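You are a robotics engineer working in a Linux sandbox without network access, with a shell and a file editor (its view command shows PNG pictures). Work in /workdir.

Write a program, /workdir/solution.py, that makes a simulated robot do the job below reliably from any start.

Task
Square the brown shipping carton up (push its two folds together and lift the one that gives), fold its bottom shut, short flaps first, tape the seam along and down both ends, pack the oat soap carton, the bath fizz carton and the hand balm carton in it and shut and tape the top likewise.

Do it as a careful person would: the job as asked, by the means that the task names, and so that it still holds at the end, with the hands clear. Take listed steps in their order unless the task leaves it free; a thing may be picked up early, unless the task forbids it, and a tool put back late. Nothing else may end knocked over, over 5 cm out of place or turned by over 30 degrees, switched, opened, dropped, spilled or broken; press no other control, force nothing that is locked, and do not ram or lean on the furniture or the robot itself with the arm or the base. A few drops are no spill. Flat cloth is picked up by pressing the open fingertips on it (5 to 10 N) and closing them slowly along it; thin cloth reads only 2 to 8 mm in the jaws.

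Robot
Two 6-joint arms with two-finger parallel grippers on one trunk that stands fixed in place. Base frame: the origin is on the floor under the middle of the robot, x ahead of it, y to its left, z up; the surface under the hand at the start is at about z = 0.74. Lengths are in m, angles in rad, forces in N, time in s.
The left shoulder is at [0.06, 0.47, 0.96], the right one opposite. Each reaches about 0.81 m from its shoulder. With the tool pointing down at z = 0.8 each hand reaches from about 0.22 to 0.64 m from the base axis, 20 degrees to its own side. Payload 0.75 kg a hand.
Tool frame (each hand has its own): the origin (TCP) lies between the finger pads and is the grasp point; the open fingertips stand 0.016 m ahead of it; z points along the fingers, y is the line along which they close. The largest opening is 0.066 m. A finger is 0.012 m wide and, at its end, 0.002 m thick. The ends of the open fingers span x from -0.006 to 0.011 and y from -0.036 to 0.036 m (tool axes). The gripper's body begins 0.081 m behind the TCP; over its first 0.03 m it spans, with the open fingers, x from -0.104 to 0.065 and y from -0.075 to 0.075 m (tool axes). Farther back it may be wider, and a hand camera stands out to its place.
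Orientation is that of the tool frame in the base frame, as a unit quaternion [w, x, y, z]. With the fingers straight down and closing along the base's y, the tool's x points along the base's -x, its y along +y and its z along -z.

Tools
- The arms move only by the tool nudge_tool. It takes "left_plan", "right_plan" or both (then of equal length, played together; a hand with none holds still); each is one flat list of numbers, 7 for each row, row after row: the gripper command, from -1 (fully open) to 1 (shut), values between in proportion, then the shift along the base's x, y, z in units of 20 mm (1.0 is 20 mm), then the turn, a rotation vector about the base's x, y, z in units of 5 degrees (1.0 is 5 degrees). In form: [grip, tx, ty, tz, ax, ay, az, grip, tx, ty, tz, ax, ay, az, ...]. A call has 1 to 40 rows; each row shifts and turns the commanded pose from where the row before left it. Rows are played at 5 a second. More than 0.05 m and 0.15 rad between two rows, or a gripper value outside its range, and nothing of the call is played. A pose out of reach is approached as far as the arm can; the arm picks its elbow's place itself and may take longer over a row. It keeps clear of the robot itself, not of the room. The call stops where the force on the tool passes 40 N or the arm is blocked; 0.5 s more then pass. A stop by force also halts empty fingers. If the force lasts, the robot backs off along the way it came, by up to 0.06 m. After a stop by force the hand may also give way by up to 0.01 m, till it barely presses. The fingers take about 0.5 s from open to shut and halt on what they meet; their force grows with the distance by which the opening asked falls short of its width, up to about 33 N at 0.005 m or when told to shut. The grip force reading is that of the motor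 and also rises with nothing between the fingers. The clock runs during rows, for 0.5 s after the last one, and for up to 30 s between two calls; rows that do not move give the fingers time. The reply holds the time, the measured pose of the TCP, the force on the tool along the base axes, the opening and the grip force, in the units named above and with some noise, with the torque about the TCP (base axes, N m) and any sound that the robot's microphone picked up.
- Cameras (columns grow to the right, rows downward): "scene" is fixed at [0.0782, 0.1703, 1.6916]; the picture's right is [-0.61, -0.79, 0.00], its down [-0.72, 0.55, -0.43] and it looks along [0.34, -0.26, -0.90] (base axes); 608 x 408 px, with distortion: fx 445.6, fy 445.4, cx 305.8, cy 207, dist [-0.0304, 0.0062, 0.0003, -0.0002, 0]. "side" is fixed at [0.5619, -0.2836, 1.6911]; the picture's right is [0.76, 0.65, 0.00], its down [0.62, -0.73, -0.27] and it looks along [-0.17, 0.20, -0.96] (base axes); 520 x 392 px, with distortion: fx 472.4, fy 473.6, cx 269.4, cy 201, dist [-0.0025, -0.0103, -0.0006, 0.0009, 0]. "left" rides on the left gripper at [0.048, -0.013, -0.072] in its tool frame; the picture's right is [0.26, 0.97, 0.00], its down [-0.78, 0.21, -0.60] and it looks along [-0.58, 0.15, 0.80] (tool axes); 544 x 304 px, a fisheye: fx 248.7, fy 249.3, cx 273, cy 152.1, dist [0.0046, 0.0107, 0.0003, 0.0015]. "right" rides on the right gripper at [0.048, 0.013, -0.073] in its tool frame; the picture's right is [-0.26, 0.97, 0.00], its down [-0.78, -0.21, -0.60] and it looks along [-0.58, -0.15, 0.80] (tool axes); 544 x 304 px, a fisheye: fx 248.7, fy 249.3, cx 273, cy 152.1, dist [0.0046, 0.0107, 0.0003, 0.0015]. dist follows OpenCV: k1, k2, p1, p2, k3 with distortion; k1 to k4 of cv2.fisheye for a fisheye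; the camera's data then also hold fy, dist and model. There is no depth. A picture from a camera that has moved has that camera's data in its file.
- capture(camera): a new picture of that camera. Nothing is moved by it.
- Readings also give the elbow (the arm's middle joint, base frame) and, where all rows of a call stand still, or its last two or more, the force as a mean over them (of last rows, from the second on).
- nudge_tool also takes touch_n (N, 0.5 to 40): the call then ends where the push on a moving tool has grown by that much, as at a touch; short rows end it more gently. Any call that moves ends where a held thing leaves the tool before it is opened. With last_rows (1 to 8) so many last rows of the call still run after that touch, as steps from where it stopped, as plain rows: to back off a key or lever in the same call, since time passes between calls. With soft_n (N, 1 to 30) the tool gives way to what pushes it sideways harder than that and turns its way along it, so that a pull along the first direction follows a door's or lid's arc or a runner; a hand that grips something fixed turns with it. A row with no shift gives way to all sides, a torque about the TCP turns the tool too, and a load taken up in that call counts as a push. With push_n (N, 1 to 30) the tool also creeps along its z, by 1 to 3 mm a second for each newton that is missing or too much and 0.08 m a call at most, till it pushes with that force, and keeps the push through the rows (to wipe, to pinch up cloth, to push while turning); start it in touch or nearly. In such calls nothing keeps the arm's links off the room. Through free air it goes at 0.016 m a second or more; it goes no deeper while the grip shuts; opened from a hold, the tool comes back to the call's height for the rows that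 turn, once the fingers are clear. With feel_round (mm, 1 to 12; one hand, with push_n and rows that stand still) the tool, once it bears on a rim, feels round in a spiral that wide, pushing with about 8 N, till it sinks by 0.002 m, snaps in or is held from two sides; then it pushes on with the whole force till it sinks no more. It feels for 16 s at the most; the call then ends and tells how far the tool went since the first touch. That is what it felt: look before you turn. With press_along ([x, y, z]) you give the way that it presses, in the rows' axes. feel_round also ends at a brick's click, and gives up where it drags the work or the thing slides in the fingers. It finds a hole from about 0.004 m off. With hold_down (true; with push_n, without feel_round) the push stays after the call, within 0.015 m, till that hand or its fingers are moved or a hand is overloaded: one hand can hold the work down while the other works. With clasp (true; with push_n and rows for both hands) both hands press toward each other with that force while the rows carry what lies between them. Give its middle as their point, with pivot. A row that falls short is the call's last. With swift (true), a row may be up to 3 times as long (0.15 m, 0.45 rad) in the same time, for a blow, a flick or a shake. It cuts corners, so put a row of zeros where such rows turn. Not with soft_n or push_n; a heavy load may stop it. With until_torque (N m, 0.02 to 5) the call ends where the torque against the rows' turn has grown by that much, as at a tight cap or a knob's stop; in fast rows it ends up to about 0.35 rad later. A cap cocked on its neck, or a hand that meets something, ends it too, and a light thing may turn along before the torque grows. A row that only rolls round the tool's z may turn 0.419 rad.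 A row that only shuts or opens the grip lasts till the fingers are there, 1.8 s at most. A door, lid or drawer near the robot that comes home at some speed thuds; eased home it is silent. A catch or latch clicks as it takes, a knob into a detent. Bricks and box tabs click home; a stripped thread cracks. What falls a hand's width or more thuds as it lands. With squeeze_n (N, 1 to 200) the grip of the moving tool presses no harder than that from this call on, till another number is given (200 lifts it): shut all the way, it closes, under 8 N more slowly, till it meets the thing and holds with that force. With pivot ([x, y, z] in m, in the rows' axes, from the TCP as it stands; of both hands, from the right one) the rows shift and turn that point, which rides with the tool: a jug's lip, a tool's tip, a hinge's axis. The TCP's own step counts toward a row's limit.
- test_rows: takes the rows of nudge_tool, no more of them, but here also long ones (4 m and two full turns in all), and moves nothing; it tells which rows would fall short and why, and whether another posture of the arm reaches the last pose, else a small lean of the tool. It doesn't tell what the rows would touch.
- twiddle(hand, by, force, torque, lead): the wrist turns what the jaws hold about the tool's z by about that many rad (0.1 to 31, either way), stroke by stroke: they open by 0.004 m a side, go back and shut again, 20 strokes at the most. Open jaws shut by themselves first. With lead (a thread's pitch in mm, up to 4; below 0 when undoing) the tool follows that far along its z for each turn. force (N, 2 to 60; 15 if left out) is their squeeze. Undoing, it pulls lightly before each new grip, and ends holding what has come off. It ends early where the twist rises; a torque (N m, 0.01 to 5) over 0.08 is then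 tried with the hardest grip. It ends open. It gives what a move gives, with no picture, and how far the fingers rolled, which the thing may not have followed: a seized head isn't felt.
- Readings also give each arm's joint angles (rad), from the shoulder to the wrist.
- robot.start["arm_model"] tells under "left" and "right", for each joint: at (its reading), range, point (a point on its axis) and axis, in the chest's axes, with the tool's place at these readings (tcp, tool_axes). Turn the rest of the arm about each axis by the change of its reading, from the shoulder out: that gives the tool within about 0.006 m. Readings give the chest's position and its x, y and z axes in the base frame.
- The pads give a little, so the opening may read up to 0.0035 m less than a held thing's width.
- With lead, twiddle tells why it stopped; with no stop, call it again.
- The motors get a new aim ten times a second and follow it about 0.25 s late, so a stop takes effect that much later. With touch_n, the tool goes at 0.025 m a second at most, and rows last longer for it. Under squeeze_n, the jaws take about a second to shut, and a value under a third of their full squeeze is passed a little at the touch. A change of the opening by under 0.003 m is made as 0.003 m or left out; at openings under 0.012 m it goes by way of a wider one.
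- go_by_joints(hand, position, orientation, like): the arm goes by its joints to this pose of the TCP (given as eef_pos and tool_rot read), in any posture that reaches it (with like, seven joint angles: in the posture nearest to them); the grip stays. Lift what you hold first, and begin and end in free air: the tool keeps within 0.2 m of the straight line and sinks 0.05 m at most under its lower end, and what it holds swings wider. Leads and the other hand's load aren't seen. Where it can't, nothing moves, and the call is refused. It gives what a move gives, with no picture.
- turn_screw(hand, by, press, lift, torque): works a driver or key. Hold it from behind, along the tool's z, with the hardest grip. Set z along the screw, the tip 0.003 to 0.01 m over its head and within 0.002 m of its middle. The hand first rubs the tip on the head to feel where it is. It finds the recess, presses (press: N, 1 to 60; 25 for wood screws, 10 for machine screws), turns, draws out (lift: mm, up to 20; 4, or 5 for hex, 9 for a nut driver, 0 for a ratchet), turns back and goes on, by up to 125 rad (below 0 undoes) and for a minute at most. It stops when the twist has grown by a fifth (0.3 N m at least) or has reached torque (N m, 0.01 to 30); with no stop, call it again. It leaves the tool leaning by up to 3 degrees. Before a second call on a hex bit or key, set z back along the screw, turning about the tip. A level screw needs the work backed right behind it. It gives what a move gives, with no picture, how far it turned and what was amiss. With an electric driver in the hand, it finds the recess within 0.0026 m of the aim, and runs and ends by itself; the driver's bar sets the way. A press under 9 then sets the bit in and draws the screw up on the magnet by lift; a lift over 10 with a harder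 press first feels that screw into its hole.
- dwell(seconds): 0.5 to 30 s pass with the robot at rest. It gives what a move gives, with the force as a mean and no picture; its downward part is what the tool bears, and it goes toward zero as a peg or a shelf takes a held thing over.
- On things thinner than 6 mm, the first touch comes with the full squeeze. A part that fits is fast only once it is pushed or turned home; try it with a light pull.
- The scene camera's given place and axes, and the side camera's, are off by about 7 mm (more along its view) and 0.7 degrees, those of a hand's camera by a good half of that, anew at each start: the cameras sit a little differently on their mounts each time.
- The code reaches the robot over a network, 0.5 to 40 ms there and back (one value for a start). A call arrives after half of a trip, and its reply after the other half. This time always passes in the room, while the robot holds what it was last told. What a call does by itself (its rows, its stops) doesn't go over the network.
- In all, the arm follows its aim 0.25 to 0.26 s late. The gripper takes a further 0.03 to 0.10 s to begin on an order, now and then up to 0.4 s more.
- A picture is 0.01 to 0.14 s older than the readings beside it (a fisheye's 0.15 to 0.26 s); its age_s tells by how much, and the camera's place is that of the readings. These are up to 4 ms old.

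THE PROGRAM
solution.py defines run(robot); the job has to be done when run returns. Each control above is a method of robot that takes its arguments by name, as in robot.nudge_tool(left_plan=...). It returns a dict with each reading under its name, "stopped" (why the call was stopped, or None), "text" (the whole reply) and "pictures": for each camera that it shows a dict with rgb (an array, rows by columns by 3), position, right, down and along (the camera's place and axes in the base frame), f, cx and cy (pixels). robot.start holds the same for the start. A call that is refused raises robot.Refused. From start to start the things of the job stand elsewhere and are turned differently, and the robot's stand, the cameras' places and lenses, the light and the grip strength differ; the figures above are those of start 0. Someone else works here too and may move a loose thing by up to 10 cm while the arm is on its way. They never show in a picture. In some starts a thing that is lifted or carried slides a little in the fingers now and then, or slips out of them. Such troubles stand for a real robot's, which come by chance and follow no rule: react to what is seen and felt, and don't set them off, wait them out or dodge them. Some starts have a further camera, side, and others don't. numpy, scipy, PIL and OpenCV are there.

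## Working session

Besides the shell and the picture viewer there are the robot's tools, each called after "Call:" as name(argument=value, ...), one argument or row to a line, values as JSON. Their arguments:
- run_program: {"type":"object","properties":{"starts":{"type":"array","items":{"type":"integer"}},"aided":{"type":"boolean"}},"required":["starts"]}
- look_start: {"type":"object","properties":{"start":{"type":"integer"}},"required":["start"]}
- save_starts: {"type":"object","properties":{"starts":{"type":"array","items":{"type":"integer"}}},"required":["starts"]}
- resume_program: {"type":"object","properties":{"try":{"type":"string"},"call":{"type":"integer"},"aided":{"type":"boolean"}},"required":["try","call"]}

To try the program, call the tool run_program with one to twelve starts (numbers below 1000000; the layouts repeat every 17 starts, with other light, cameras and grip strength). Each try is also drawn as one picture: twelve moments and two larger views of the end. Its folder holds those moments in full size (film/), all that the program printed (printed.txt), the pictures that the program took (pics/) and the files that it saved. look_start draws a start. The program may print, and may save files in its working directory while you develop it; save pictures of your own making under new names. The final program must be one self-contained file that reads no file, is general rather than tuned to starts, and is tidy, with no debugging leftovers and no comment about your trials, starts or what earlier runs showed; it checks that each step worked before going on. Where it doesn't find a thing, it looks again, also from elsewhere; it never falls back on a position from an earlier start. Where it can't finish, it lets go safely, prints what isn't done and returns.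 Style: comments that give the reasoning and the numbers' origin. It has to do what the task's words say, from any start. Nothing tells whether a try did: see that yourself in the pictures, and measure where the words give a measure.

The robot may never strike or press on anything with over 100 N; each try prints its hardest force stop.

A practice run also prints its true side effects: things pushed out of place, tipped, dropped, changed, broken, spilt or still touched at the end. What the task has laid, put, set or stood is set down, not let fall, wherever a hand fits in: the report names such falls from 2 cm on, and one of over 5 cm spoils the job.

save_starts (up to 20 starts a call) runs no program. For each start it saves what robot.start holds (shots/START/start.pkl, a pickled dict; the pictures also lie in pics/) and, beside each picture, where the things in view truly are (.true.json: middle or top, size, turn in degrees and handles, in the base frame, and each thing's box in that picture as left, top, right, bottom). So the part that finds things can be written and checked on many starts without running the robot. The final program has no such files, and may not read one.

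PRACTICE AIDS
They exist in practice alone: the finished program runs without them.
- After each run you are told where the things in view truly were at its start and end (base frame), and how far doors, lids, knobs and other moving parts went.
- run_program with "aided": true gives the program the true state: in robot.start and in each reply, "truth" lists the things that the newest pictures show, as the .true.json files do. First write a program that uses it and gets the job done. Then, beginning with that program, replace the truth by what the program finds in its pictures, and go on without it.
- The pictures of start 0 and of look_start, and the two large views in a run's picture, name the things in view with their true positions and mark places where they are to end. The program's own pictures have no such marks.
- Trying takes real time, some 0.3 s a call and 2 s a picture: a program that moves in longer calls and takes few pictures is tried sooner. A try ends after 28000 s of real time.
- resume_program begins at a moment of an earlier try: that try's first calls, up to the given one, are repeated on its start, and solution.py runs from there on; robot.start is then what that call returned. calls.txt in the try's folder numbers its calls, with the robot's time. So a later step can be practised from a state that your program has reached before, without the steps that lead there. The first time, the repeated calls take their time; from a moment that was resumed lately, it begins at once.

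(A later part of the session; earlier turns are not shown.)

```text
truly, parts that move: brown shipping carton back wall turns from 90 (shut) to 0 (open) degrees: 178 at the start, 45 to 178 on the way, 90.3 at the end; brown shipping carton back top flap turns from 90 (shut) to 0 (open) degrees: 0 at the start, -2.4 to 17.9 on the way, 17.9 at the end; brown shipping carton left wall turns from 90 (shut) to 0 (open) degrees: 2 at the start, 2 to 135 on the way, 89.7 at the end; brown shipping carton right wall turns from 90 (shut) to 0 (open) degrees: 2 at the start, 2 to 135 on the way, 89.7 at the end; brown shipping carton right top flap turns from 90 (shut) to 0 (open) degrees: -0 at the start, -0 to 6.6 on the way, 0.1 at the end; brown shipping carton left bottom flap turns from 90 (shut) to 0 (open) degrees: 0 at the start, 0 to 156.8 on the way, 90 at the end; brown shipping carton left top flap turns from 90 (shut) to 0 (open) degrees: 0 at the start, 0 to 8.5 on the way, 1.3 at the end; brown shipping carton back bottom flap turns from 90 (shut) to 0 (open) degrees: 0 at the start, 0 to 90.7 on the way, 90.3 at the end
[#401 t593] Trouble while turning it over: cannot find the carton
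[#457 t664] Trouble while turning it over: cannot find the carton
[#513 t737] Trouble while turning it over: cannot find the carton
[#573 t814] Trouble while turning it over: cannot find the carton
[#669 t945] Trouble while packing the oat soap carton: stopped in row 14 (right hand): the force on the tool passed its limit at 50 N (the readings are from after the stop); the commanded pose is now the measured one
stopped at 670
calls 670 t 945 wall 914

start 7: the program ran to its end; ended at 1210 s after 836 calls; force stops 0; side effects: none; picture: runs/067_start7/film.png
truly, at the start (base frame, m): brown shipping carton middle [0.453, -0.164, 0.742], turned -102.0 degrees; oat soap carton middle [0.479, 0.094, 0.764], turned 75.0 degrees; brown shipping carton inside top [0.409, -0.155, 0.818], turned -102.0 degrees; bath fizz carton middle [0.404, 0.13, 0.768], turned 75.0 degrees; hand balm carton middle [0.325, 0.146, 0.765], turned 75.0 degrees; green work board middle [0.404, 0.125, 0.744], turned 75.0 degrees; brown shipping carton back wall middle [0.422, -0.31, 0.751], turned to 178.0 degrees (shut 90.0, open 0.0); brown shipping carton back bottom flap middle [0.335, -0.292, 0.751], turned to 0.0 degrees (shut 90.0, open 0.0); brown shipping carton left wall middle [0.46, -0.13, 0.748], turned to 2.0 degrees (shut 90.0, open 0.0); brown shipping carton front bottom flap middle [0.366, -0.145, 0.742], turned to 0.0 degrees (shut 90.0, open 0.0); brown shipping carton left bottom flap middle [0.377, -0.112, 0.748], turned to 0.0 degrees (shut 90.0, open 0.0); brown shipping carton back top flap middle [0.508, -0.329, 0.751], turned to 0.0 degrees (shut 90.0, open 0.0); brown shipping carton right bottom flap middle [0.331, -0.327, 0.744],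 turned to -0.0 degrees (shut 90.0, open 0.0); brown shipping carton front top flap middle [0.54, -0.183, 0.742], turned to 0.0 degrees (shut 90.0, open 0.0); brown shipping carton left top flap middle [0.543, -0.147, 0.748], turned to 0.0 degrees (shut 90.0, open 0.0); carton leaflet middle [0.69, -0.206, 0.873], turned -92.0 degrees
truly, at the end (base frame, m): brown shipping carton middle [0.419, -0.093, 0.792], turned -37.0 degrees; oat soap carton middle [0.366, -0.118, 0.762], turned -125.0 degrees; brown shipping carton inside top [0.373, -0.154, 0.748], turned -37.0 degrees; bath fizz carton middle [0.405, -0.162, 0.766], turned -127.0 degrees; hand balm carton middle [0.37, -0.152, 0.799], turned -126.0 degrees; brown shipping carton back top flap middle [0.353, -0.188, 0.843], turned to 90.2 degrees (shut 90.0, open 0.0); brown shipping carton back wall middle [0.33, -0.218, 0.792], turned to 91.9 degrees (shut 90.0, open 0.0); brown shipping carton right top flap middle [0.433, -0.201, 0.839], turned to 90.1 degrees (shut 90.0, open 0.0); red tape gun middle [0.461, -0.612, 0.769], turned 10.0 degrees; brown shipping carton right wall middle [0.464, -0.224, 0.792], turned to 88.1 degrees (shut 90.0, open 0.0); brown shipping carton front top flap middle [0.396, -0.124, 0.843], turned to 90.3 degrees (shut 90.0, open 0.0); brown shipping carton left top flap middle [0.317, -0.11, 0.839], turned to 90.1 degrees (shut 90.0, open 0.0); brown shipping carton back bottom flap middle [0.353, -0.188, 0.742], turned to 90.0 degrees (shut 90.0, open 0.0); brown shipping carton left wall middle [0.285, -0.088, 0.792], turned to 88.1 degrees (shut 90.0, open 0.0)
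truly, parts that move: brown shipping carton back wall turns from 90 (shut) to 0 (open) degrees: 178 at the start, 45 to 178 on the way, 91.9 at the end; brown shipping carton back bottom flap turns from 90 (shut) to 0 (open) degrees: 0 at the start, 0 to 90.4 on the way, 90 at the end; brown shipping carton left wall turns from 90 (shut) to 0 (open) degrees: 2 at the start, 2 to 135 on the way, 88.1 at the end; brown shipping carton front bottom flap turns from 90 (shut) to 0 (open) degrees: 0 at the start, 0 to 90.5 on the way, 90 at the end; brown shipping carton left bottom flap turns from 90 (shut) to 0 (open) degrees: 0 at the start, 0 to 157.5 on the way, 89.7 at the end; brown shipping carton back top flap turns from 90 (shut) to 0 (open) degrees: 0 at the start, -1 to 90.4 on the way, 90.2 at the end; brown shipping carton right bottom flap turns from 90 (shut) to 0 (open) degrees: -0 at the start, -0 to 160 on the way, 89.8 at the end; brown shipping carton front top flap turns from 90 (shut) to 0 (open) degrees: 0 at the start, -1.6 to 90.3 on the way, 90.3 at the end
[#836 t1210] The carton is packed and taped shut.
calls 836 t 1210 wall 1167

start 9: the program ran to its end; ended at 1230 s after 877 calls; force stops 1, the hardest at 44 N; side effects: none; picture: runs/067_start9/film.png
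truly, at the start (base frame, m): brown shipping carton middle [0.43, -0.189, 0.742], turned -95.0 degrees; oat soap carton middle [0.419, 0.216, 0.764], turned 149.0 degrees; brown shipping carton inside top [0.386, -0.185, 0.818], turned -95.0 degrees; bath fizz carton middle [0.364, 0.153, 0.768], turned 149.0 degrees; hand balm carton middle [0.327, 0.082, 0.765], turned 149.0 degrees; brown shipping carton left bottom flap middle [0.349, -0.146, 0.748], turned to 0.0 degrees (shut 90.0, open 0.0); brown shipping carton front bottom flap middle [0.342, -0.181, 0.742], turned to 0.0 degrees (shut 90.0, open 0.0); brown shipping carton left wall middle [0.433, -0.154, 0.748], turned to 2.0 degrees (shut 90.0, open 0.0); brown shipping carton back bottom flap middle [0.327, -0.33, 0.751], turned to 0.0 degrees (shut 90.0, open 0.0); brown shipping carton left top flap middle [0.518, -0.162, 0.748], turned to 0.0 degrees (shut 90.0, open 0.0); brown shipping carton back wall middle [0.416, -0.339, 0.751], turned to 178.0 degrees (shut 90.0, open 0.0); brown shipping carton front top flap middle [0.518, -0.198, 0.742], turned to 0.0 degrees (shut 90.0, open 0.0); green work board middle [0.369, 0.152, 0.744], turned 149.0 degrees; brown shipping carton back top flap middle [0.504, -0.347, 0.751], turned to 0.0 degrees (shut 90.0, open 0.0); carton leaflet middle [0.692, -0.198, 0.873], turned -106.0 degrees; red tape gun middle [0.409, -0.575, 0.769], turned 1.0 degrees
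truly, at the end (base frame, m): brown shipping carton middle [0.409, -0.255, 0.792], turned -95.0 degrees; oat soap carton middle [0.359, -0.228, 0.762], turned 176.0 degrees; brown shipping carton inside top [0.333, -0.249, 0.748], turned -95.0 degrees; bath fizz carton middle [0.376, -0.074, 0.76], turned 174.0 degrees; hand balm carton middle [0.327, 0.082, 0.765], turned 149.0 degrees; brown shipping carton left top flap middle [0.342, -0.14, 0.877], turned to -0.7 degrees (shut 90.0, open 0.0); brown shipping carton left wall middle [0.342, -0.14, 0.792], turned to 87.8 degrees (shut 90.0, open 0.0); brown shipping carton back top flap middle [0.256, -0.248, 0.881], turned to 0.9 degrees (shut 90.0, open 0.0); brown shipping carton left bottom flap middle [0.34, -0.178, 0.746], turned to 89.9 degrees (shut 90.0, open 0.0); brown shipping carton back wall middle [0.256, -0.248, 0.792], turned to 92.2 degrees (shut 90.0, open 0.0); green work board middle [0.369, 0.152, 0.744], turned 149.0 degrees; brown shipping carton front top flap middle [0.409, -0.255, 0.881], turned to 0.4 degrees (shut 90.0, open 0.0); brown shipping carton back bottom flap middle [0.294, -0.251, 0.742], turned to 90.2 degrees (shut 90.0, open 0.0); brown shipping carton front bottom flap middle [0.371, -0.252, 0.742], turned to 90.2 degrees (shut 90.0, open 0.0); brown shipping carton right top flap middle [0.323, -0.363, 0.877], turned to 0.0 degrees (shut 90.0, open 0.0); brown shipping carton right bottom flap middle [0.325, -0.325, 0.746], turned to 89.9 degrees (shut 90.0, open 0.0)
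truly, parts that move: brown shipping carton left bottom flap turns from 90 (shut) to 0 (open) degrees: 0 at the start, 0 to 159.4 on the way, 89.9 at the end; brown shipping carton front bottom flap turns from 90 (shut) to 0 (open) degrees: 0 at the start, 0 to 90.4 on the way, 90.2 at the end; brown shipping carton left wall turns from 90 (shut) to 0 (open) degrees: 2 at the start, 2 to 135 on the way, 87.8 at the end; brown shipping carton back bottom flap turns from 90 (shut) to 0 (open) degrees: 0 at the start, 0 to 90.3 on the way, 90.2 at the end; brown shipping carton left top flap turns from 90 (shut) to 0 (open) degrees: 0 at the start, -0.7 to 0 on the way, -0.7 at the end; brown shipping carton back wall turns from 90 (shut) to 0 (open) degrees: 178 at the start, 45 to 178 on the way, 92.2 at the end; brown shipping carton front top flap turns from 90 (shut) to 0 (open) degrees: 0 at the start, -0.2 to 5.8 on the way, 0.4 at the end; brown shipping carton back top flap turns from 90 (shut) to 0 (open) degrees: 0 at the start, -3.6 to 2.4 on the way, 0.9 at the end
[#392 t553] The tape does not cover the seam and both ends.
[#442 t622] Trouble while closing its bottom: the tape gun was not where it had been seen
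[#476 t658] The tape does not cover the seam and both ends.
[#810 t1150] Trouble while packing the bath fizz carton: stopped in row 3 (right hand): the force on the tool passed its limit at 44 N (the readings are from after the stop); the commanded pose is now the measured one
[#835 t1179] Trouble while packing the bath fizz carton: the hands have no room there
[#854 t1201] Trouble while packing the bath fizz carton: the hands have no room there
[#876 t1226] Trouble while packing the bath fizz carton: the hands have no room there
stopped at 877
calls 877 t 1226 wall 1142

start 10: the program ran to its end; ended at 1160 s after 812 calls; force stops 0; side effects: none; picture: runs/067_start10/film.png
truly, at the start (base frame, m): oat soap carton middle [0.345, 0.274, 0.764], turned -126.0 degrees; brown shipping carton inside top [0.396, -0.111, 0.819], turned -95.0 degrees; bath fizz carton middle [0.402, 0.214, 0.768], turned -126.0 degrees; hand balm carton middle [0.47, 0.171, 0.765], turned -126.0 degrees; brown shipping carton left bottom flap middle [0.359, -0.073, 0.748], turned to 0.0 degrees (shut 90.0, open 0.0); brown shipping carton front bottom flap middle [0.352, -0.108, 0.742], turned to -0.0 degrees (shut 90.0, open 0.0); brown shipping carton left wall middle [0.444, -0.08, 0.748], turned to 2.0 degrees (shut 90.0, open 0.0); brown shipping carton back bottom flap middle [0.339, -0.257, 0.751], turned to 0.0 degrees (shut 90.0, open 0.0); brown shipping carton back wall middle [0.428, -0.265, 0.751], turned to 178.0 degrees (shut 90.0, open 0.0); brown shipping carton left top flap middle [0.528, -0.087, 0.748], turned to 0.0 degrees (shut 90.0, open 0.0); brown shipping carton front top flap middle [0.529, -0.123, 0.742], turned to -0.0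 degrees (shut 90.0, open 0.0); green work board middle [0.403, 0.219, 0.744], turned -126.0 degrees; brown shipping carton back top flap middle [0.516, -0.272, 0.751], turned to 0.0 degrees (shut 90.0, open 0.0); carton leaflet middle [0.72, -0.123, 0.873], turned -75.0 degrees
truly, at the end (base frame, m): brown shipping carton middle [0.424, -0.088, 0.792], turned -38.0 degrees; oat soap carton middle [0.377, -0.112, 0.762], turned 52.0 degrees; bath fizz carton middle [0.412, -0.153, 0.766], turned -127.0 degrees; hand balm carton middle [0.378, -0.142, 0.799], turned -127.0 degrees; brown shipping carton back top flap middle [0.357, -0.182, 0.843], turned to 90.3 degrees (shut 90.0, open 0.0); brown shipping carton back wall middle [0.333, -0.212, 0.792], turned to 92.2 degrees (shut 90.0, open 0.0); brown shipping carton right top flap middle [0.436, -0.197, 0.839], turned to 90.4 degrees (shut 90.0, open 0.0); red tape gun middle [0.506, -0.573, 0.769], turned 20.0 degrees; brown shipping carton right wall middle [0.467, -0.22, 0.792], turned to 87.8 degrees (shut 90.0, open 0.0); green work board middle [0.403, 0.219, 0.744], turned -126.0 degrees; brown shipping carton front top flap middle [0.401, -0.118, 0.843], turned to 90.3 degrees (shut 90.0, open 0.0); brown shipping carton left top flap middle [0.322, -0.104, 0.839], turned to 90.9 degrees (shut 90.0, open 0.0); brown shipping carton back bottom flap middle [0.357, -0.182, 0.742], turned to 90.0 degrees (shut 90.0, open 0.0); brown shipping carton left wall middle [0.291, -0.081, 0.792], turned to 87.8 degrees (shut 90.0, open 0.0)
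truly, parts that move: brown shipping carton left bottom flap turns from 90 (shut) to 0 (open) degrees: 0 at the start, 0 to 160.8 on the way, 89.7 at the end; brown shipping carton front bottom flap turns from 90 (shut) to 0 (open) degrees: -0 at the start, -0 to 90.5 on the way, 90 at the end; brown shipping carton left wall turns from 90 (shut) to 0 (open) degrees: 2 at the start, 2 to 135 on the way, 87.8 at the end; brown shipping carton back bottom flap turns from 90 (shut) to 0 (open) degrees: 0 at the start, 0 to 90.4 on the way, 90 at the end; brown shipping carton back wall turns from 90 (shut) to 0 (open) degrees: 178 at the start, 45 to 178 on the way, 92.2 at the end; brown shipping carton left top flap turns from 90 (shut) to 0 (open) degrees: 0 at the start, -0.2 to 158.5 on the way, 90.9 at the end; brown shipping carton front top flap turns from 90 (shut) to 0 (open) degrees: -0 at the start, -0.3 to 90.4 on the way, 90.3 at the end; brown shipping carton back top flap turns from 90 (shut) to 0 (open) degrees: 0 at the start, -1.1 to 90.4 on the way, 90.3 at the end
[#812 t1160] The carton is packed and taped shut.
calls 812 t 1160 wall 1098

start 11: the program ran to its end; ended at 1437 s after 956 calls; force stops 0; side effects: none; picture: runs/067_start11/film.png
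truly, at the start (base frame, m): brown shipping carton middle [0.444, -0.161, 0.742], turned -120.0 degrees; oat soap carton middle [0.303, 0.085, 0.764], turned -73.0 degrees; brown shipping carton inside top [0.405, -0.139, 0.818], turned -120.0 degrees; bath fizz carton middle [0.386, 0.095, 0.768], turned -73.0 degrees; hand balm carton middle [0.46, 0.124, 0.765], turned -73.0 degrees; brown shipping carton back bottom flap middle [0.292, -0.246, 0.751], turned to 0.0 degrees (shut 90.0, open 0.0); brown shipping carton back wall middle [0.369, -0.291, 0.751], turned to 178.0 degrees (shut 90.0, open 0.0); brown shipping carton front bottom flap middle [0.367, -0.117, 0.742], turned to 0.0 degrees (shut 90.0, open 0.0); brown shipping carton left bottom flap middle [0.388, -0.088, 0.748], turned to 0.0 degrees (shut 90.0, open 0.0); brown shipping carton left wall middle [0.462, -0.131, 0.748], turned to 2.0 degrees (shut 90.0, open 0.0); green work board middle [0.382, 0.1, 0.744], turned -73.0 degrees; brown shipping carton right bottom flap middle [0.278, -0.278, 0.744], turned to -0.0 degrees (shut 90.0, open 0.0); brown shipping carton back top flap middle [0.445, -0.335, 0.751], turned to 0.0 degrees (shut 90.0, open 0.0); brown shipping carton front top flap middle [0.521, -0.206, 0.742], turned to 0.0 degrees (shut 90.0, open 0.0); brown shipping carton left top flap middle [0.535, -0.173, 0.748], turned to 0.0 degrees (shut 90.0, open 0.0); carton leaflet middle [0.707, -0.169, 0.873], turned -92.0 degrees
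truly, at the end (base frame, m): brown shipping carton middle [0.353, -0.233, 0.742], turned -92.0 degrees; oat soap carton middle [0.303, 0.087, 0.764], turned -73.0 degrees; brown shipping carton inside top [0.308, -0.231, 0.818], turned -92.0 degrees; bath fizz carton middle [0.385, 0.096, 0.768], turned -74.0 degrees; hand balm carton middle [0.46, 0.127, 0.765], turned -73.0 degrees; brown shipping carton back wall middle [0.353, -0.234, 0.895], turned to 90.3 degrees (shut 90.0, open 0.0); brown shipping carton back top flap middle [0.441, -0.237, 0.895], turned to 0.9 degrees (shut 90.0, open 0.0); brown shipping carton left wall middle [0.357, -0.121, 0.819], turned to 89.7 degrees (shut 90.0, open 0.0); brown shipping carton left top flap middle [0.442, -0.126, 0.819], turned to 1.3 degrees (shut 90.0, open 0.0); brown shipping carton left bottom flap middle [0.309, -0.158, 0.819], turned to 90.0 degrees (shut 90.0, open 0.0); brown shipping carton right wall middle [0.348, -0.345, 0.819], turned to 89.7 degrees (shut 90.0, open 0.0); brown shipping carton right top flap middle [0.433, -0.348, 0.818], turned to 1.4 degrees (shut 90.0, open 0.0); brown shipping carton back bottom flap middle [0.302, -0.231, 0.857], turned to 90.3 degrees (shut 90.0, open 0.0); brown shipping carton front bottom flap middle [0.302, -0.231, 0.78], turned to 90.3 degrees (shut 90.0, open 0.0); brown shipping carton front top flap middle [0.441, -0.237, 0.743], turned to 1.2 degrees (shut 90.0, open 0.0); green work board middle [0.382, 0.101, 0.744], turned -73.0 degrees
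truly, parts that move: brown shipping carton back bottom flap turns from 90 (shut) to 0 (open) degrees: 0 at the start, 0 to 90.6 on the way, 90.3 at the end; brown shipping carton back wall turns from 90 (shut) to 0 (open) degrees: 178 at the start, 45 to 178 on the way, 90.3 at the end; brown shipping carton front bottom flap turns from 90 (shut) to 0 (open) degrees: 0 at the start, 0 to 90.7 on the way, 90.3 at the end; brown shipping carton left bottom flap turns from 90 (shut) to 0 (open) degrees: 0 at the start, 0 to 159.6 on the way, 90 at the end; brown shipping carton left wall turns from 90 (shut) to 0 (open) degrees: 2 at the start, 2 to 135 on the way, 89.7 at the end; brown shipping carton right bottom flap turns from 90 (shut) to 0 (open) degrees: -0 at the start, -0 to 157.9 on the way, 90 at the end; brown shipping carton back top flap turns from 90 (shut) to 0 (open) degrees: 0 at the start, -0.5 to 3.9 on the way, 0.9 at the end; brown shipping carton front top flap turns from 90 (shut) to 0 (open) degrees: 0 at the start, -1.3 to 2.3 on the way, 1.2 at the end
[#258 t417] Trouble while squaring the carton up: the hands have no room there
[#729 t1132] Trouble while turning it over: cannot find the carton
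[#813 t1243] Trouble while turning it over: cannot find the carton
[#894 t1351] Trouble while turning it over: cannot find the carton
[#955 t1436] Trouble while turning it over: cannot find the carton
stopped at 956
calls 956 t 1436 wall 1397

start 12: the program ran to its end; ended at 1279 s after 944 calls; force stops 0; side effects: none; picture: runs/067_start12/film.png
truly, at the start (base frame, m): brown shipping carton middle [0.453, -0.174, 0.742], turned -102.0 degrees; oat soap carton middle [0.42, 0.045, 0.764], turned -25.0 degrees; brown shipping carton inside top [0.41, -0.165, 0.818], turned -102.0 degrees; bath fizz carton middle [0.468, 0.113, 0.768], turned -25.0 degrees; hand balm carton middle [0.497, 0.188, 0.765], turned -25.0 degrees; brown shipping carton front bottom flap middle [0.366, -0.156, 0.742], turned to 0.0 degrees (shut 90.0, open 0.0); brown shipping carton left bottom flap middle [0.377, -0.122, 0.748], turned to 0.0 degrees (shut 90.0, open 0.0); brown shipping carton left wall middle [0.46, -0.14, 0.748], turned to 2.0 degrees (shut 90.0, open 0.0); brown shipping carton back bottom flap middle [0.335, -0.303, 0.751], turned to 0.0 degrees (shut 90.0, open 0.0); brown shipping carton back wall middle [0.422, -0.321, 0.751], turned to 178.0 degrees (shut 90.0, open 0.0); brown shipping carton left top flap middle [0.543, -0.157, 0.748], turned to 0.0 degrees (shut 90.0, open 0.0); brown shipping carton front top flap middle [0.54, -0.192, 0.742], turned to 0.0 degrees (shut 90.0, open 0.0); green work board middle [0.462, 0.114, 0.744], turned -25.0 degrees; brown shipping carton back top flap middle [0.509, -0.339, 0.751], turned to 0.0 degrees (shut 90.0, open 0.0); carton leaflet middle [0.766, -0.213, 0.873], turned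 -106.0 degrees
truly, at the end (base frame, m): brown shipping carton middle [0.42, -0.089, 0.792], turned -42.0 degrees; oat soap carton middle [0.367, -0.107, 0.762], turned 45.0 degrees; brown shipping carton inside top [0.369, -0.147, 0.748], turned -42.0 degrees; bath fizz carton middle [0.401, -0.153, 0.766], turned 50.0 degrees; hand balm carton middle [0.37, -0.141, 0.799], turned 49.0 degrees; brown shipping carton front top flap middle [0.399, -0.112, 0.866], turned to 53.3 degrees (shut 90.0, open 0.0); brown shipping carton left top flap middle [0.316, -0.099, 0.839], turned to 89.7 degrees (shut 90.0, open 0.0); brown shipping carton left wall middle [0.287, -0.074, 0.792], turned to 87.8 degrees (shut 90.0, open 0.0); brown shipping carton back top flap middle [0.342, -0.185, 0.866], turned to 53.3 degrees (shut 90.0, open 0.0); brown shipping carton right top flap middle [0.425, -0.198, 0.84], turned to 88.7 degrees (shut 90.0, open 0.0); green work board middle [0.462, 0.114, 0.744], turned -25.0 degrees; brown shipping carton left bottom flap middle [0.316, -0.099, 0.745], turned to 89.7 degrees (shut 90.0, open 0.0); brown shipping carton front bottom flap middle [0.394, -0.118, 0.742], turned to 90.0 degrees (shut 90.0, open 0.0); brown shipping carton back wall middle [0.322, -0.208, 0.792], turned to 92.2 degrees (shut 90.0, open 0.0); brown shipping carton back bottom flap middle [0.347, -0.179, 0.742], turned to 90.0 degrees (shut 90.0, open 0.0); brown shipping carton right wall middle [0.454, -0.223, 0.792], turned to 87.8 degrees (shut 90.0, open 0.0)
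truly, parts that move: brown shipping carton front bottom flap turns from 90 (shut) to 0 (open) degrees: 0 at the start, 0 to 90.5 on the way, 90 at the end; brown shipping carton left bottom flap turns from 90 (shut) to 0 (open) degrees: 0 at the start, 0 to 157.7 on the way, 89.7 at the end; brown shipping carton left wall turns from 90 (shut) to 0 (open) degrees: 2 at the start, 2 to 135 on the way, 87.8 at the end; brown shipping carton back bottom flap turns from 90 (shut) to 0 (open) degrees: 0 at the start, 0 to 90.4 on the way, 90 at the end; brown shipping carton back wall turns from 90 (shut) to 0 (open) degrees: 178 at the start, 45 to 178 on the way, 92.2 at the end; brown shipping carton left top flap turns from 90 (shut) to 0 (open) degrees: 0 at the start, -0.9 to 158 on the way, 89.7 at the end; brown shipping carton front top flap turns from 90 (shut) to 0 (open) degrees: 0 at the start, -0.1 to 90.3 on the way, 53.3 at the end; brown shipping carton back top flap turns from 90 (shut) to 0 (open) degrees: 0 at the start, -1 to 90.4 on the way, 53.3 at the end
[#784 t1113] Trouble while closing its top: the tape gun slipped out of the right hand
[#823 t1157] Trouble while closing its top: cannot find the tape gun
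[#864 t1200] Trouble while closing its top: cannot find the tape gun
[#903 t1240] Trouble while closing its top: cannot find the tape gun
[#942 t1279] Trouble while closing its top: cannot find the tape gun
stopped at 943
calls 943 t 1279 wall 1164

start 14: the program ran to its end; ended at 1352 s after 962 calls; force stops 0; side effects: none; picture: runs/067_start14/film.png
truly, at the start (base frame, m): brown shipping carton middle [0.431, -0.242, 0.742], turned -113.0 degrees; oat soap carton middle [0.467, 0.181, 0.764], turned 133.0 degrees; brown shipping carton inside top [0.39, -0.225, 0.818], turned -113.0 degrees; bath fizz carton middle [0.397, 0.136, 0.768], turned 133.0 degrees; hand balm carton middle [0.342, 0.077, 0.765], turned 133.0 degrees; green work board middle [0.402, 0.133, 0.744], turned 133.0 degrees; brown shipping carton back wall middle [0.373, -0.38, 0.751], turned to 178.0 degrees (shut 90.0, open 0.0); brown shipping carton back bottom flap middle [0.291, -0.346, 0.751], turned to 0.0 degrees (shut 90.0, open 0.0); brown shipping carton back top flap middle [0.455, -0.414, 0.751], turned to 0.0 degrees (shut 90.0, open 0.0); brown shipping carton left wall middle [0.445, -0.209, 0.748], turned to 2.0 degrees (shut 90.0, open 0.0); brown shipping carton right bottom flap middle [0.282, -0.38, 0.744], turned to -0.0 degrees (shut 90.0, open 0.0); brown shipping carton front bottom flap middle [0.349, -0.207, 0.742], turned to 0.0 degrees (shut 90.0, open 0.0); brown shipping carton front top flap middle [0.513, -0.276, 0.742], turned to 0.0 degrees (shut 90.0, open 0.0); brown shipping carton left bottom flap middle [0.367, -0.177, 0.748], turned to 0.0 degrees (shut 90.0, open 0.0); brown shipping carton left top flap middle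 [0.523, -0.242, 0.748], turned to 0.0 degrees (shut 90.0, open 0.0); red tape gun middle [0.474, -0.603, 0.769], turned 26.0 degrees
truly, at the end (base frame, m): brown shipping carton middle [0.423, -0.089, 0.792], turned -38.0 degrees; oat soap carton middle [0.369, -0.11, 0.763], turned -123.0 degrees; brown shipping carton inside top [0.376, -0.15, 0.748], turned -38.0 degrees; bath fizz carton middle [0.409, -0.152, 0.766], turned -127.0 degrees; hand balm carton middle [0.372, -0.146, 0.799], turned -127.0 degrees; brown shipping carton back top flap middle [0.356, -0.183, 0.843], turned to 90.2 degrees (shut 90.0, open 0.0); brown shipping carton back wall middle [0.332, -0.213, 0.792], turned to 91.6 degrees (shut 90.0, open 0.0); red tape gun middle [0.489, -0.592, 0.769], turned 25.0 degrees; brown shipping carton front top flap middle [0.4, -0.12, 0.843], turned to 90.3 degrees (shut 90.0, open 0.0); brown shipping carton left top flap middle [0.32, -0.106, 0.839], turned to 90.6 degrees (shut 90.0, open 0.0); brown shipping carton back bottom flap middle [0.356, -0.183, 0.742], turned to 90.0 degrees (shut 90.0, open 0.0); brown shipping carton left wall middle [0.289, -0.083, 0.792], turned to 88.4 degrees (shut 90.0, open 0.0)
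truly, parts that move: brown shipping carton back wall turns from 90 (shut) to 0 (open) degrees: 178 at the start, 45 to 178 on the way, 91.6 at the end; brown shipping carton back bottom flap turns from 90 (shut) to 0 (open) degrees: 0 at the start, 0 to 90.4 on the way, 90 at the end; brown shipping carton back top flap turns from 90 (shut) to 0 (open) degrees: 0 at the start, -1.8 to 90.4 on the way, 90.2 at the end; brown shipping carton left wall turns from 90 (shut) to 0 (open) degrees: 2 at the start, 2 to 135 on the way, 88.4 at the end; brown shipping carton right bottom flap turns from 90 (shut) to 0 (open) degrees: -0 at the start, -0 to 157.4 on the way, 89.9 at the end; brown shipping carton front bottom flap turns from 90 (shut) to 0 (open) degrees: 0 at the start, 0 to 90.6 on the way, 90 at the end; brown shipping carton front top flap turns from 90 (shut) to 0 (open) degrees: 0 at the start, -0.5 to 90.4 on the way, 90.3 at the end; brown shipping carton left bottom flap turns from 90 (shut) to 0 (open) degrees: 0 at the start, 0 to 159.8 on the way, 89.7 at the end
[#907 t1286] Trouble while closing its top: the tape was not heard to be cut
[#962 t1352] The carton is packed and taped shut.
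calls 962 t 1352 wall 1323

start 16: the program ran to its end; ended at 550 s after 405 calls; force stops 1, the hardest at 49 N; side effects: ct gun is still touched; picture: runs/067_start16/film.png
truly, at the start (base frame, m): brown shipping carton middle [0.347, -0.189, 0.742], turned -97.0 degrees; oat soap carton middle [0.523, 0.086, 0.764], turned 82.0 degrees; brown shipping carton inside top [0.303, -0.184, 0.818], turned -97.0 degrees; bath fizz carton middle [0.444, 0.112, 0.768], turned 82.0 degrees; hand balm carton middle [0.364, 0.119, 0.765], turned 82.0 degrees; brown shipping carton left wall middle [0.351, -0.155, 0.748], turned to 2.0 degrees (shut 90.0, open 0.0); brown shipping carton left top flap middle [0.436, -0.165, 0.748], turned to 0.0 degrees (shut 90.0, open 0.0); brown shipping carton back wall middle [0.329, -0.338, 0.751], turned to 178.0 degrees (shut 90.0, open 0.0); brown shipping carton front top flap middle [0.435, -0.2, 0.742], turned to 0.0 degrees (shut 90.0, open 0.0); brown shipping carton left bottom flap middle [0.267, -0.144, 0.748], turned to 0.0 degrees (shut 90.0, open 0.0); brown shipping carton front bottom flap middle [0.259, -0.178, 0.742], turned to 0.0 degrees (shut 90.0, open 0.0); brown shipping carton back top flap middle [0.417, -0.349, 0.751], turned to 0.0 degrees (shut 90.0, open 0.0); brown shipping carton back bottom flap middle [0.24, -0.327, 0.751], turned to 0.0 degrees (shut 90.0, open 0.0); green work board middle [0.445, 0.107, 0.744], turned 82.0 degrees; carton leaflet middle [0.641, -0.271, 0.873], turned -98.0 degrees
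truly, at the end (base frame, m): brown shipping carton middle [0.306, -0.221, 0.866], turned -35.0 degrees; oat soap carton middle [0.523, 0.086, 0.764], turned 82.0 degrees; brown shipping carton inside top [0.35, -0.158, 0.911], turned -35.0 degrees; bath fizz carton middle [0.444, 0.112, 0.768], turned 82.0 degrees; hand balm carton middle [0.364, 0.119, 0.765], turned 82.0 degrees; red tape gun middle [0.564, -0.628, 0.927], turned 2.0 degrees; carton leaflet middle [0.664, -0.282, 0.873], turned -91.0 degrees; brown shipping carton right wall middle [0.443, -0.223, 0.866], turned to 89.4 degrees (shut 90.0, open 0.0)
truly, parts that move: brown shipping carton left wall turns from 90 (shut) to 0 (open) degrees: 2 at the start, 2 to 135 on the way, 89.4 at the end; brown shipping carton left top flap turns from 90 (shut) to 0 (open) degrees: 0 at the start, 0 to 0 on the way, -0 at the end; brown shipping carton back wall turns from 90 (shut) to 0 (open) degrees: 178 at the start, 45 to 178 on the way, 90.6 at the end; brown shipping carton front top flap turns from 90 (shut) to 0 (open) degrees: 0 at the start, -0.2 to 4 on the way, 1.2 at the end; brown shipping carton left bottom flap turns from 90 (shut) to 0 (open) degrees: 0 at the start, 0 to 153 on the way, 87.6 at the end; brown shipping carton front bottom flap turns from 90 (shut) to 0 (open) degrees: 0 at the start, 0 to 91.4 on the way, 53.6 at the end; brown shipping carton back top flap turns from 90 (shut) to 0 (open) degrees: 0 at the start, -0.6 to 2.4 on the way, 1.3 at the end; brown shipping carton back bottom flap turns from 90 (shut) to 0 (open) degrees: 0 at the start, 0 to 91.4 on the way, 53.6 at the end
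[#216 t280] Trouble while standing it on its top: cannot find the carton
[#385 t519] Trouble while closing its bottom: stopped in row 3 (right hand): the arm was blocked; the commanded pose is now the measured one
[#394 t533] Trouble while closing its bottom: something holds the right hand back
[#399 t543] Trouble while closing its bottom: stopped (right hand): the arm was blocked; the commanded pose is now the measured one
[#404 t550] Trouble while closing its bottom: stopped (right hand): the force on the tool passed its limit at 49 N (the readings are from after the stop); the commanded pose is now the measured one
stopped at 405
calls 405 t 550 wall 532
```

```bash
cd /workdir
W=205 ./st 067_start6 372 402 | grep -v "^   find.*found 0.[0-3]"; echo; W=205 ./st 067_start11 700 730 | grep -v "^   find.*found 0.[0-3]"
```

```text
#372 nu carry:1417 t548 l[0.366 -0.130 0.831] e[3 1 -0][-0 0 0] F[0 -1 -0] w0 | r[0.401 -0.386 0.831] e[-1 -0 -1][0 0 0] F[2 -0 -1] w0 
#373 nu carry:1418 t551 l[0.367 -0.145 0.830] e[3 1 2][-0 0 0] F[-3 10 2] w0 | r[0.398 -0.370 0.828] e[-1 0 -1][0 1 0] F[2 -8 -0] w0 
#374 nu carry:1421 t552 l[0.365 -0.143 0.836] e[0 3 -13][1 1 -0] F[2 2 -3] w0 | r[0.397 -0.368 0.847] e[-2 3 -2][0 1 1] F[2 -6 -2] w0 
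#375 nu carry:1423 t553 l[0.366 -0.143 0.850] e[1 3 1][1 1 0] F[2 3 -4] w0 
#376 nu carry:1421 t556 l[0.366 -0.144 0.875] e[1 2 -1][1 1 0] F[2 4 -3] w0 | r[0.397 -0.370 0.875] e[-2 1 -1][0 0 1] F[3 -7 -3] w0 
#377 nu carry:1421 t558 l[0.366 -0.144 0.880] e[1 2 1][1 1 0] F[2 3 -3] w0 | r[0.397 -0.370 0.879] e[-2 1 1][0 1 0] F[0 -6 -1] w0 
#378 nu carry:1421 t566 l[0.361 -0.146 0.881] e[-4 0 1][1 1 -0] F[0 3 -2] w0 | r[0.400 -0.370 0.881] e[0 1 2][-0 -1 1] F[-0 -6 1] w0 
#379 nu carry:1426 t568 l[0.368 -0.146 0.836] e[3 -0 4][-1 0 -0] F[-3 9 3] w0 | r[0.401 -0.372 0.834] e[1 -1 2][0 -0 -0] F[-0 -6 1] w0 
#380 nu carry:1427 t572 l[0.360 -0.095 0.922] e[3 2 -10][0 1 0] F[1 -3 -2] w0 | r[0.408 -0.423 0.931] e[1 -3 -1][0 0 -0] F[-1 0 -2] w0 
PRINT Trouble while turning it over: cannot find the carton
#402 ca peek:47 t593   C[0.365, -0.265, 0.742] y-78 t0 bB90 bT0 bW90 fB90 lB92 lT0 lW90 rB93 rT-0 rW90 bath[0.393, 0.069, 0.768] y-120 t0 hand[0.465, 0.032, 0.765] y-120 t0 oat [0.33, 0.123, 0.764] y-120 t
STEP turning it over recover wall 600s

#700 nu carry:1421 t1089 l[0.362 -0.117 0.880] e[-1 1 2][1 -0 -0] F[4 4 -2] w0 | r[0.350 -0.344 0.877] e[-3 1 -1][-0 0 0] F[1 -7 -3] w0 
#701 nu carry:1421 t1096 l[0.361 -0.117 0.881] e[-3 0 2][1 0 -0] F[2 6 -2] w0 | r[0.353 -0.344 0.878] e[-1 1 -2][-0 -0 0] F[-1 -6 0] w0 
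#702 nu carry:1426 t1098 l[0.365 -0.118 0.836] e[1 -0 4][-0 -0 -0] F[-1 13 3] w0 | r[0.354 -0.345 0.831] e[0 0 -1][-0 0 0] F[-1 -8 1] w0 
#703 nu carry:1427 t1102 l[0.367 -0.067 0.926] e[1 0 -6][0 0 -0] F[3 -2 -2] w0 | r[0.351 -0.395 0.930] e[0 -0 -2][-0 -0 0] F[0 -0 -2] w0 
PRINT Trouble while turning it over: cannot find the carton
#730 ca peek:47 t1132   C[0.352, -0.232, 0.742] y-92 t0 bB90 bT1 bW90 fB90 lB92 lT0 lW90 rB92 rT-0 rW90 bath[0.385, 0.096, 0.768] y-74 t0 hand[0.46, 0.127, 0.765] y-73 t0 oat [0.303, 0.087, 0.764] y-73 t0
STEP turning it over recover wall 1149s
```

```bash
cd /workdir; W=175 ./st 067_start6 403 600 | grep -v "^   find.*found 0.[0-3]\|carry:14[12][378]" | sed 's/bath\[.*//' | head -48; grep -h "MARK" runs/067_start6/log.txt | tr '\n' ' '
```

```text
#403 nu back_off:2149 t596 l[0.306 -0.081 0.974] e[1 0 -6][1 0 0] F[1 -0 -1] w66 | r[0.332 -0.348 1.022] e[-0 -1 1][-0 0 0] F[-0 1 -1] w66 
   find on its side n4 (0.12,) found 0.66 at [434 -248] -78.2 off [-2 53] 3.0 truth [-2 148] -0.2 h1.8 skew 0.2 flaps [0 0 0 0] 0.5s
#416 ca peek:47 t606   C[0.365, -0.265, 0.742] y-78 t0 bB90 bT0 bW90 fB90 lB92 lT0 lW90 rB93 rT-0 rW90 
STEP turning it over roll wall 614s
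   confirm on its side found 0.64 off [0.0 -1.3] -0.1 truth [-2 146] -0.3
#427 nu carry:1416 t625 l[0.375 -0.130 0.821] e[-2 -1 -1][0 -0 0] F[-1 2 2] w0 | r[0.429 -0.380 0.821] e[-0 2 -1][-0 -0 0] F[-2 -0 2] w0 
#430 nu carry:1421 t630 l[0.377 -0.143 0.826] e[-3 1 -11][1 0 -0] F[1 2 -4] w0 | r[0.425 -0.366 0.834] e[-1 1 -3][0 1 1] F[4 -7 -2] w0 
#432 nu carry:1421 t634 l[0.377 -0.143 0.865] e[-3 1 -2][1 1 -0] F[0 3 -3] w0 | r[0.424 -0.366 0.867] e[-3 1 0][0 1 1] F[4 -7 -3] w0 
#433 nu carry:1421 t636 l[0.376 -0.143 0.868] e[-4 1 -3][1 1 -1] F[-0 5 -3] w0 | r[0.424 -0.366 0.873] e[-2 1 1][0 1 1] F[3 -8 -2] w0 
#435 nu carry:1421 t640 l[0.378 -0.143 0.875] e[-2 1 4][1 0 -0] F[0 4 -3] w0 | r[0.424 -0.365 0.873] e[-3 1 2][0 1 0] F[1 -7 -3] w0 
#436 nu carry:1426 t643 l[0.381 -0.143 0.825] e[1 0 3][0 -0 -0] F[-3 9 2] w0 | r[0.426 -0.366 0.823] e[0 0 1][-0 -0 0] F[-0 -6 1] w0 
PRINT Trouble while turning it over: cannot find the carton
#458 ca peek:47 t664   C[0.369, -0.264, 0.742] y-78 t0 bB90 bT0 bW90 fT1 lB92 lT0 lW90 rB92 rT-0 rW90 
STEP turning it over recover wall 668s
#459 nu back_off:2149 t667 l[0.492 -0.052 0.972] e[2 2 -8][1 1 0] F[1 -0 -1] w66 | r[0.422 -0.261 1.042] e[0 0 0][-0 -0 0] F[-3 -2 -0] w66 
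   find on its side n4 (0.12,) found 0.64 at [439 -247] -78.3 off [0 7] 0.1 truth [-2 149] -0.3 h0.6 skew 0.2 flaps [0 0 0 0] 0.5s
   find on its side n4 (0.12,) found 0.64 at [439 -247] -78.3 off [0 7] 0.1 truth [-2 149] -0.3 h0.6 skew 0.2 flaps [0 0 0 0] 0.5s
#473 ca peek:47 t679   C[0.369, -0.264, 0.742] y-78 t0 bB90 bT0 bW90 fB90 lB92 lT0 lW90 rB92 rT-0 rW90 
STEP turning it over roll wall 684s
   confirm on its side found 0.62 off [-2.0 -0.7] 0.2 truth [-4 149] -0.1
#484 nu carry:1416 t698 l[0.382 -0.127 0.821] e[-1 -1 -0][0 -0 -0] F[-1 2 1] w0 | r[0.436 -0.377 0.822] e[0 1 0][-0 -0 0] F[-2 1 1] w0 
#486 nu carry:1421 t702 l[0.382 -0.139 0.825] e[-4 1 -12][1 0 -0] F[1 3 -4] w0 | r[0.430 -0.362 0.834] e[-2 2 -3][-0 0 0] F[3 -7 -3] w0 
#488 nu carry:1421 t705 l[0.383 -0.140 0.866] e[-3 1 -1][1 1 -0] F[1 3 -3] w0 | r[0.431 -0.362 0.867] e[-1 1 -0][-0 0 1] F[4 -8 -2] w0 
#489 nu carry:1421 t708 l[0.383 -0.139 0.870] e[-3 1 -1][1 1 -0] F[-0 4 -4] w0 | r[0.430 -0.362 0.872] e[-3 2 1][-0 0 1] F[4 -7 -2] w0 
#490 nu carry:1421 t710 l[0.383 -0.139 0.873] e[-3 1 1][1 0 -0] F[0 4 -3] w0 | r[0.430 -0.362 0.872] e[-3 2 1][0 1 1] F[2 -7 -1] w0 
#491 nu carry:1426 t713 l[0.386 -0.140 0.824] e[1 1 2][0 0 0] F[-3 11 2] w0 | r[0.432 -0.363 0.822] e[-0 1 0][-0 0 0] F[-0 -7 2] w0 
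PRINT Trouble while turning it over: cannot find the carton
#514 ca peek:47 t737   C[0.372, -0.261, 0.742] y-78 t0 bB90 bT0 bW90 fB90 lB91 lT0 lW90 rB91 rT-0 rW90 
STEP turning it over recover wall 735s
#515 nu back_off:2149 t740 l[0.377 -0.116 1.005] e[1 1 -9][1 0 -0] F[3 -4 0] w66 | r[0.497 -0.309 1.021] e[-1 -0 -2][-0 0 0] F[-2 -1 -1] w66 
   find on its side n4 (0.12,) found 0.54 at [442 -243] -77.9 off [-1 4] 0.2 truth [-3 149] 0.1 h1.9 skew 0.4 flaps [0 0 0 0] 0.4s
   find on its side n4 (0.12,) found 0.55 at [442 -243] -77.9 off [-1 4] 0.2 truth [-3 149] 0.1 h1.9 skew 0.4 flaps [0 0 0 0] 0.4s
   find on its side n6 (0.2,) found 0.59 at [442 -244] -78.2 off [-1 3] -0.0 truth [-2 149] -0.2 h1.9 skew 0.3 flaps [0 0 0 0] 0.7s
   find on its side n6 (0.2,) found 0.59 at [442 -244] -78.2 off [-1 3] -0.1 truth [-2 149] -0.2 h1.8 skew 0.3 flaps [0 0 0 0] 0.7s
#534 ca peek:47 t758   C[0.372, -0.261, 0.742] y-78 t0 bB90 bT0 bW90 fB90 lB91 lT0 lW90 rB91 rT-0 rW90 
STEP turning it over roll wall 755s
   confirm on its side found 0.63 off [-0.1 -1.2] 0.2 truth [-2 147] 0.1
#545 nu carry:1416 t777 l[0.383 -0.125 0.822] e[-1 0 -0][-0 -0 -0] F[-3 2 2] w0 | r[0.439 -0.377 0.821] e[1 0 -1][-0 -0 0] F[-1 1 2] w0 
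#547 nu carry:1421 t781 l[0.385 -0.139 0.824] e[-3 1 -13][1 0 -0] F[2 3 -3] w0 | r[0.433 -0.361 0.833] e[-2 2 -4][-0 0 0] F[4 -7 -3] w0 
#549 nu carry:1421 t784 l[0.386 -0.139 0.866] e[-2 1 -0][1 1 0] F[1 3 -3] w0 | r[0.432 -0.362 0.868] e[-3 1 2][-0 0 0] F[4 -7 -3] w0 
#550 nu carry:1421 t787 l[0.383 -0.139 0.871] e[-4 1 -1][1 1 -0] F[1 4 -3] w0 | r[0.433 -0.361 0.872] e[-2 1 1][-0 1 0] F[3 -7 -2] w0 
#551 nu carry:1421 t789 l[0.386 -0.138 0.874] e[-2 2 3][1 0 -0] F[-0 6 -2] w0 | r[0.433 -0.361 0.872] e[-2 2 0][-0 0 0] F[3 -8 -3] w0 
#552 nu carry:1426 t792 l[0.389 -0.139 0.824] e[2 1 2][0 -0 -0] F[-4 11 3] w0 | r[0.436 -0.362 0.822] e[1 0 0][-0 -1 0] F[0 -8 2] w0 
PRINT Trouble while turning it over: cannot find the carton
#574 ca peek:47 t814   C[0.377, -0.26, 0.742] y-78 t0 bB90 bT0 bW90 fB90 lB90 lT0 lW90 rB90 rT-0 rW90 
STEP turning it over recover wall 806s
#575 nu back_off:2149 t817 l[0.328 -0.055 0.974] e[1 1 -6][1 0 -0] F[-0 0 -1] w66 | r[0.467 -0.320 1.026] e[-0 0 -0][-0 -0 0] F[-0 -0 -1] w66 
   find on its side n4 (0.12,) found 0.61 at [448 -244] -78.4 off [2 7] -0.5 truth [-1 149] -0.4 h1.4 skew 0.5 flaps [0 0 0 0] 0.6s
MARK 69 call 69 MARK 104 call 104 MARK 133 call 133 MARK 183 call 183 MARK 216 call 216 MARK 241 call 241 MARK 280 call 280 MARK 306 call 306 MARK 314 call 314 MARK 402 call 402 MARK 416 call 416 MARK 458 call 458 MARK 473 call 473 MARK 514 call 514 MARK 534 call 534 MARK 574 call 574 MARK 588 call 588 MARK 640 call 640 MARK 670 call 670 
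```

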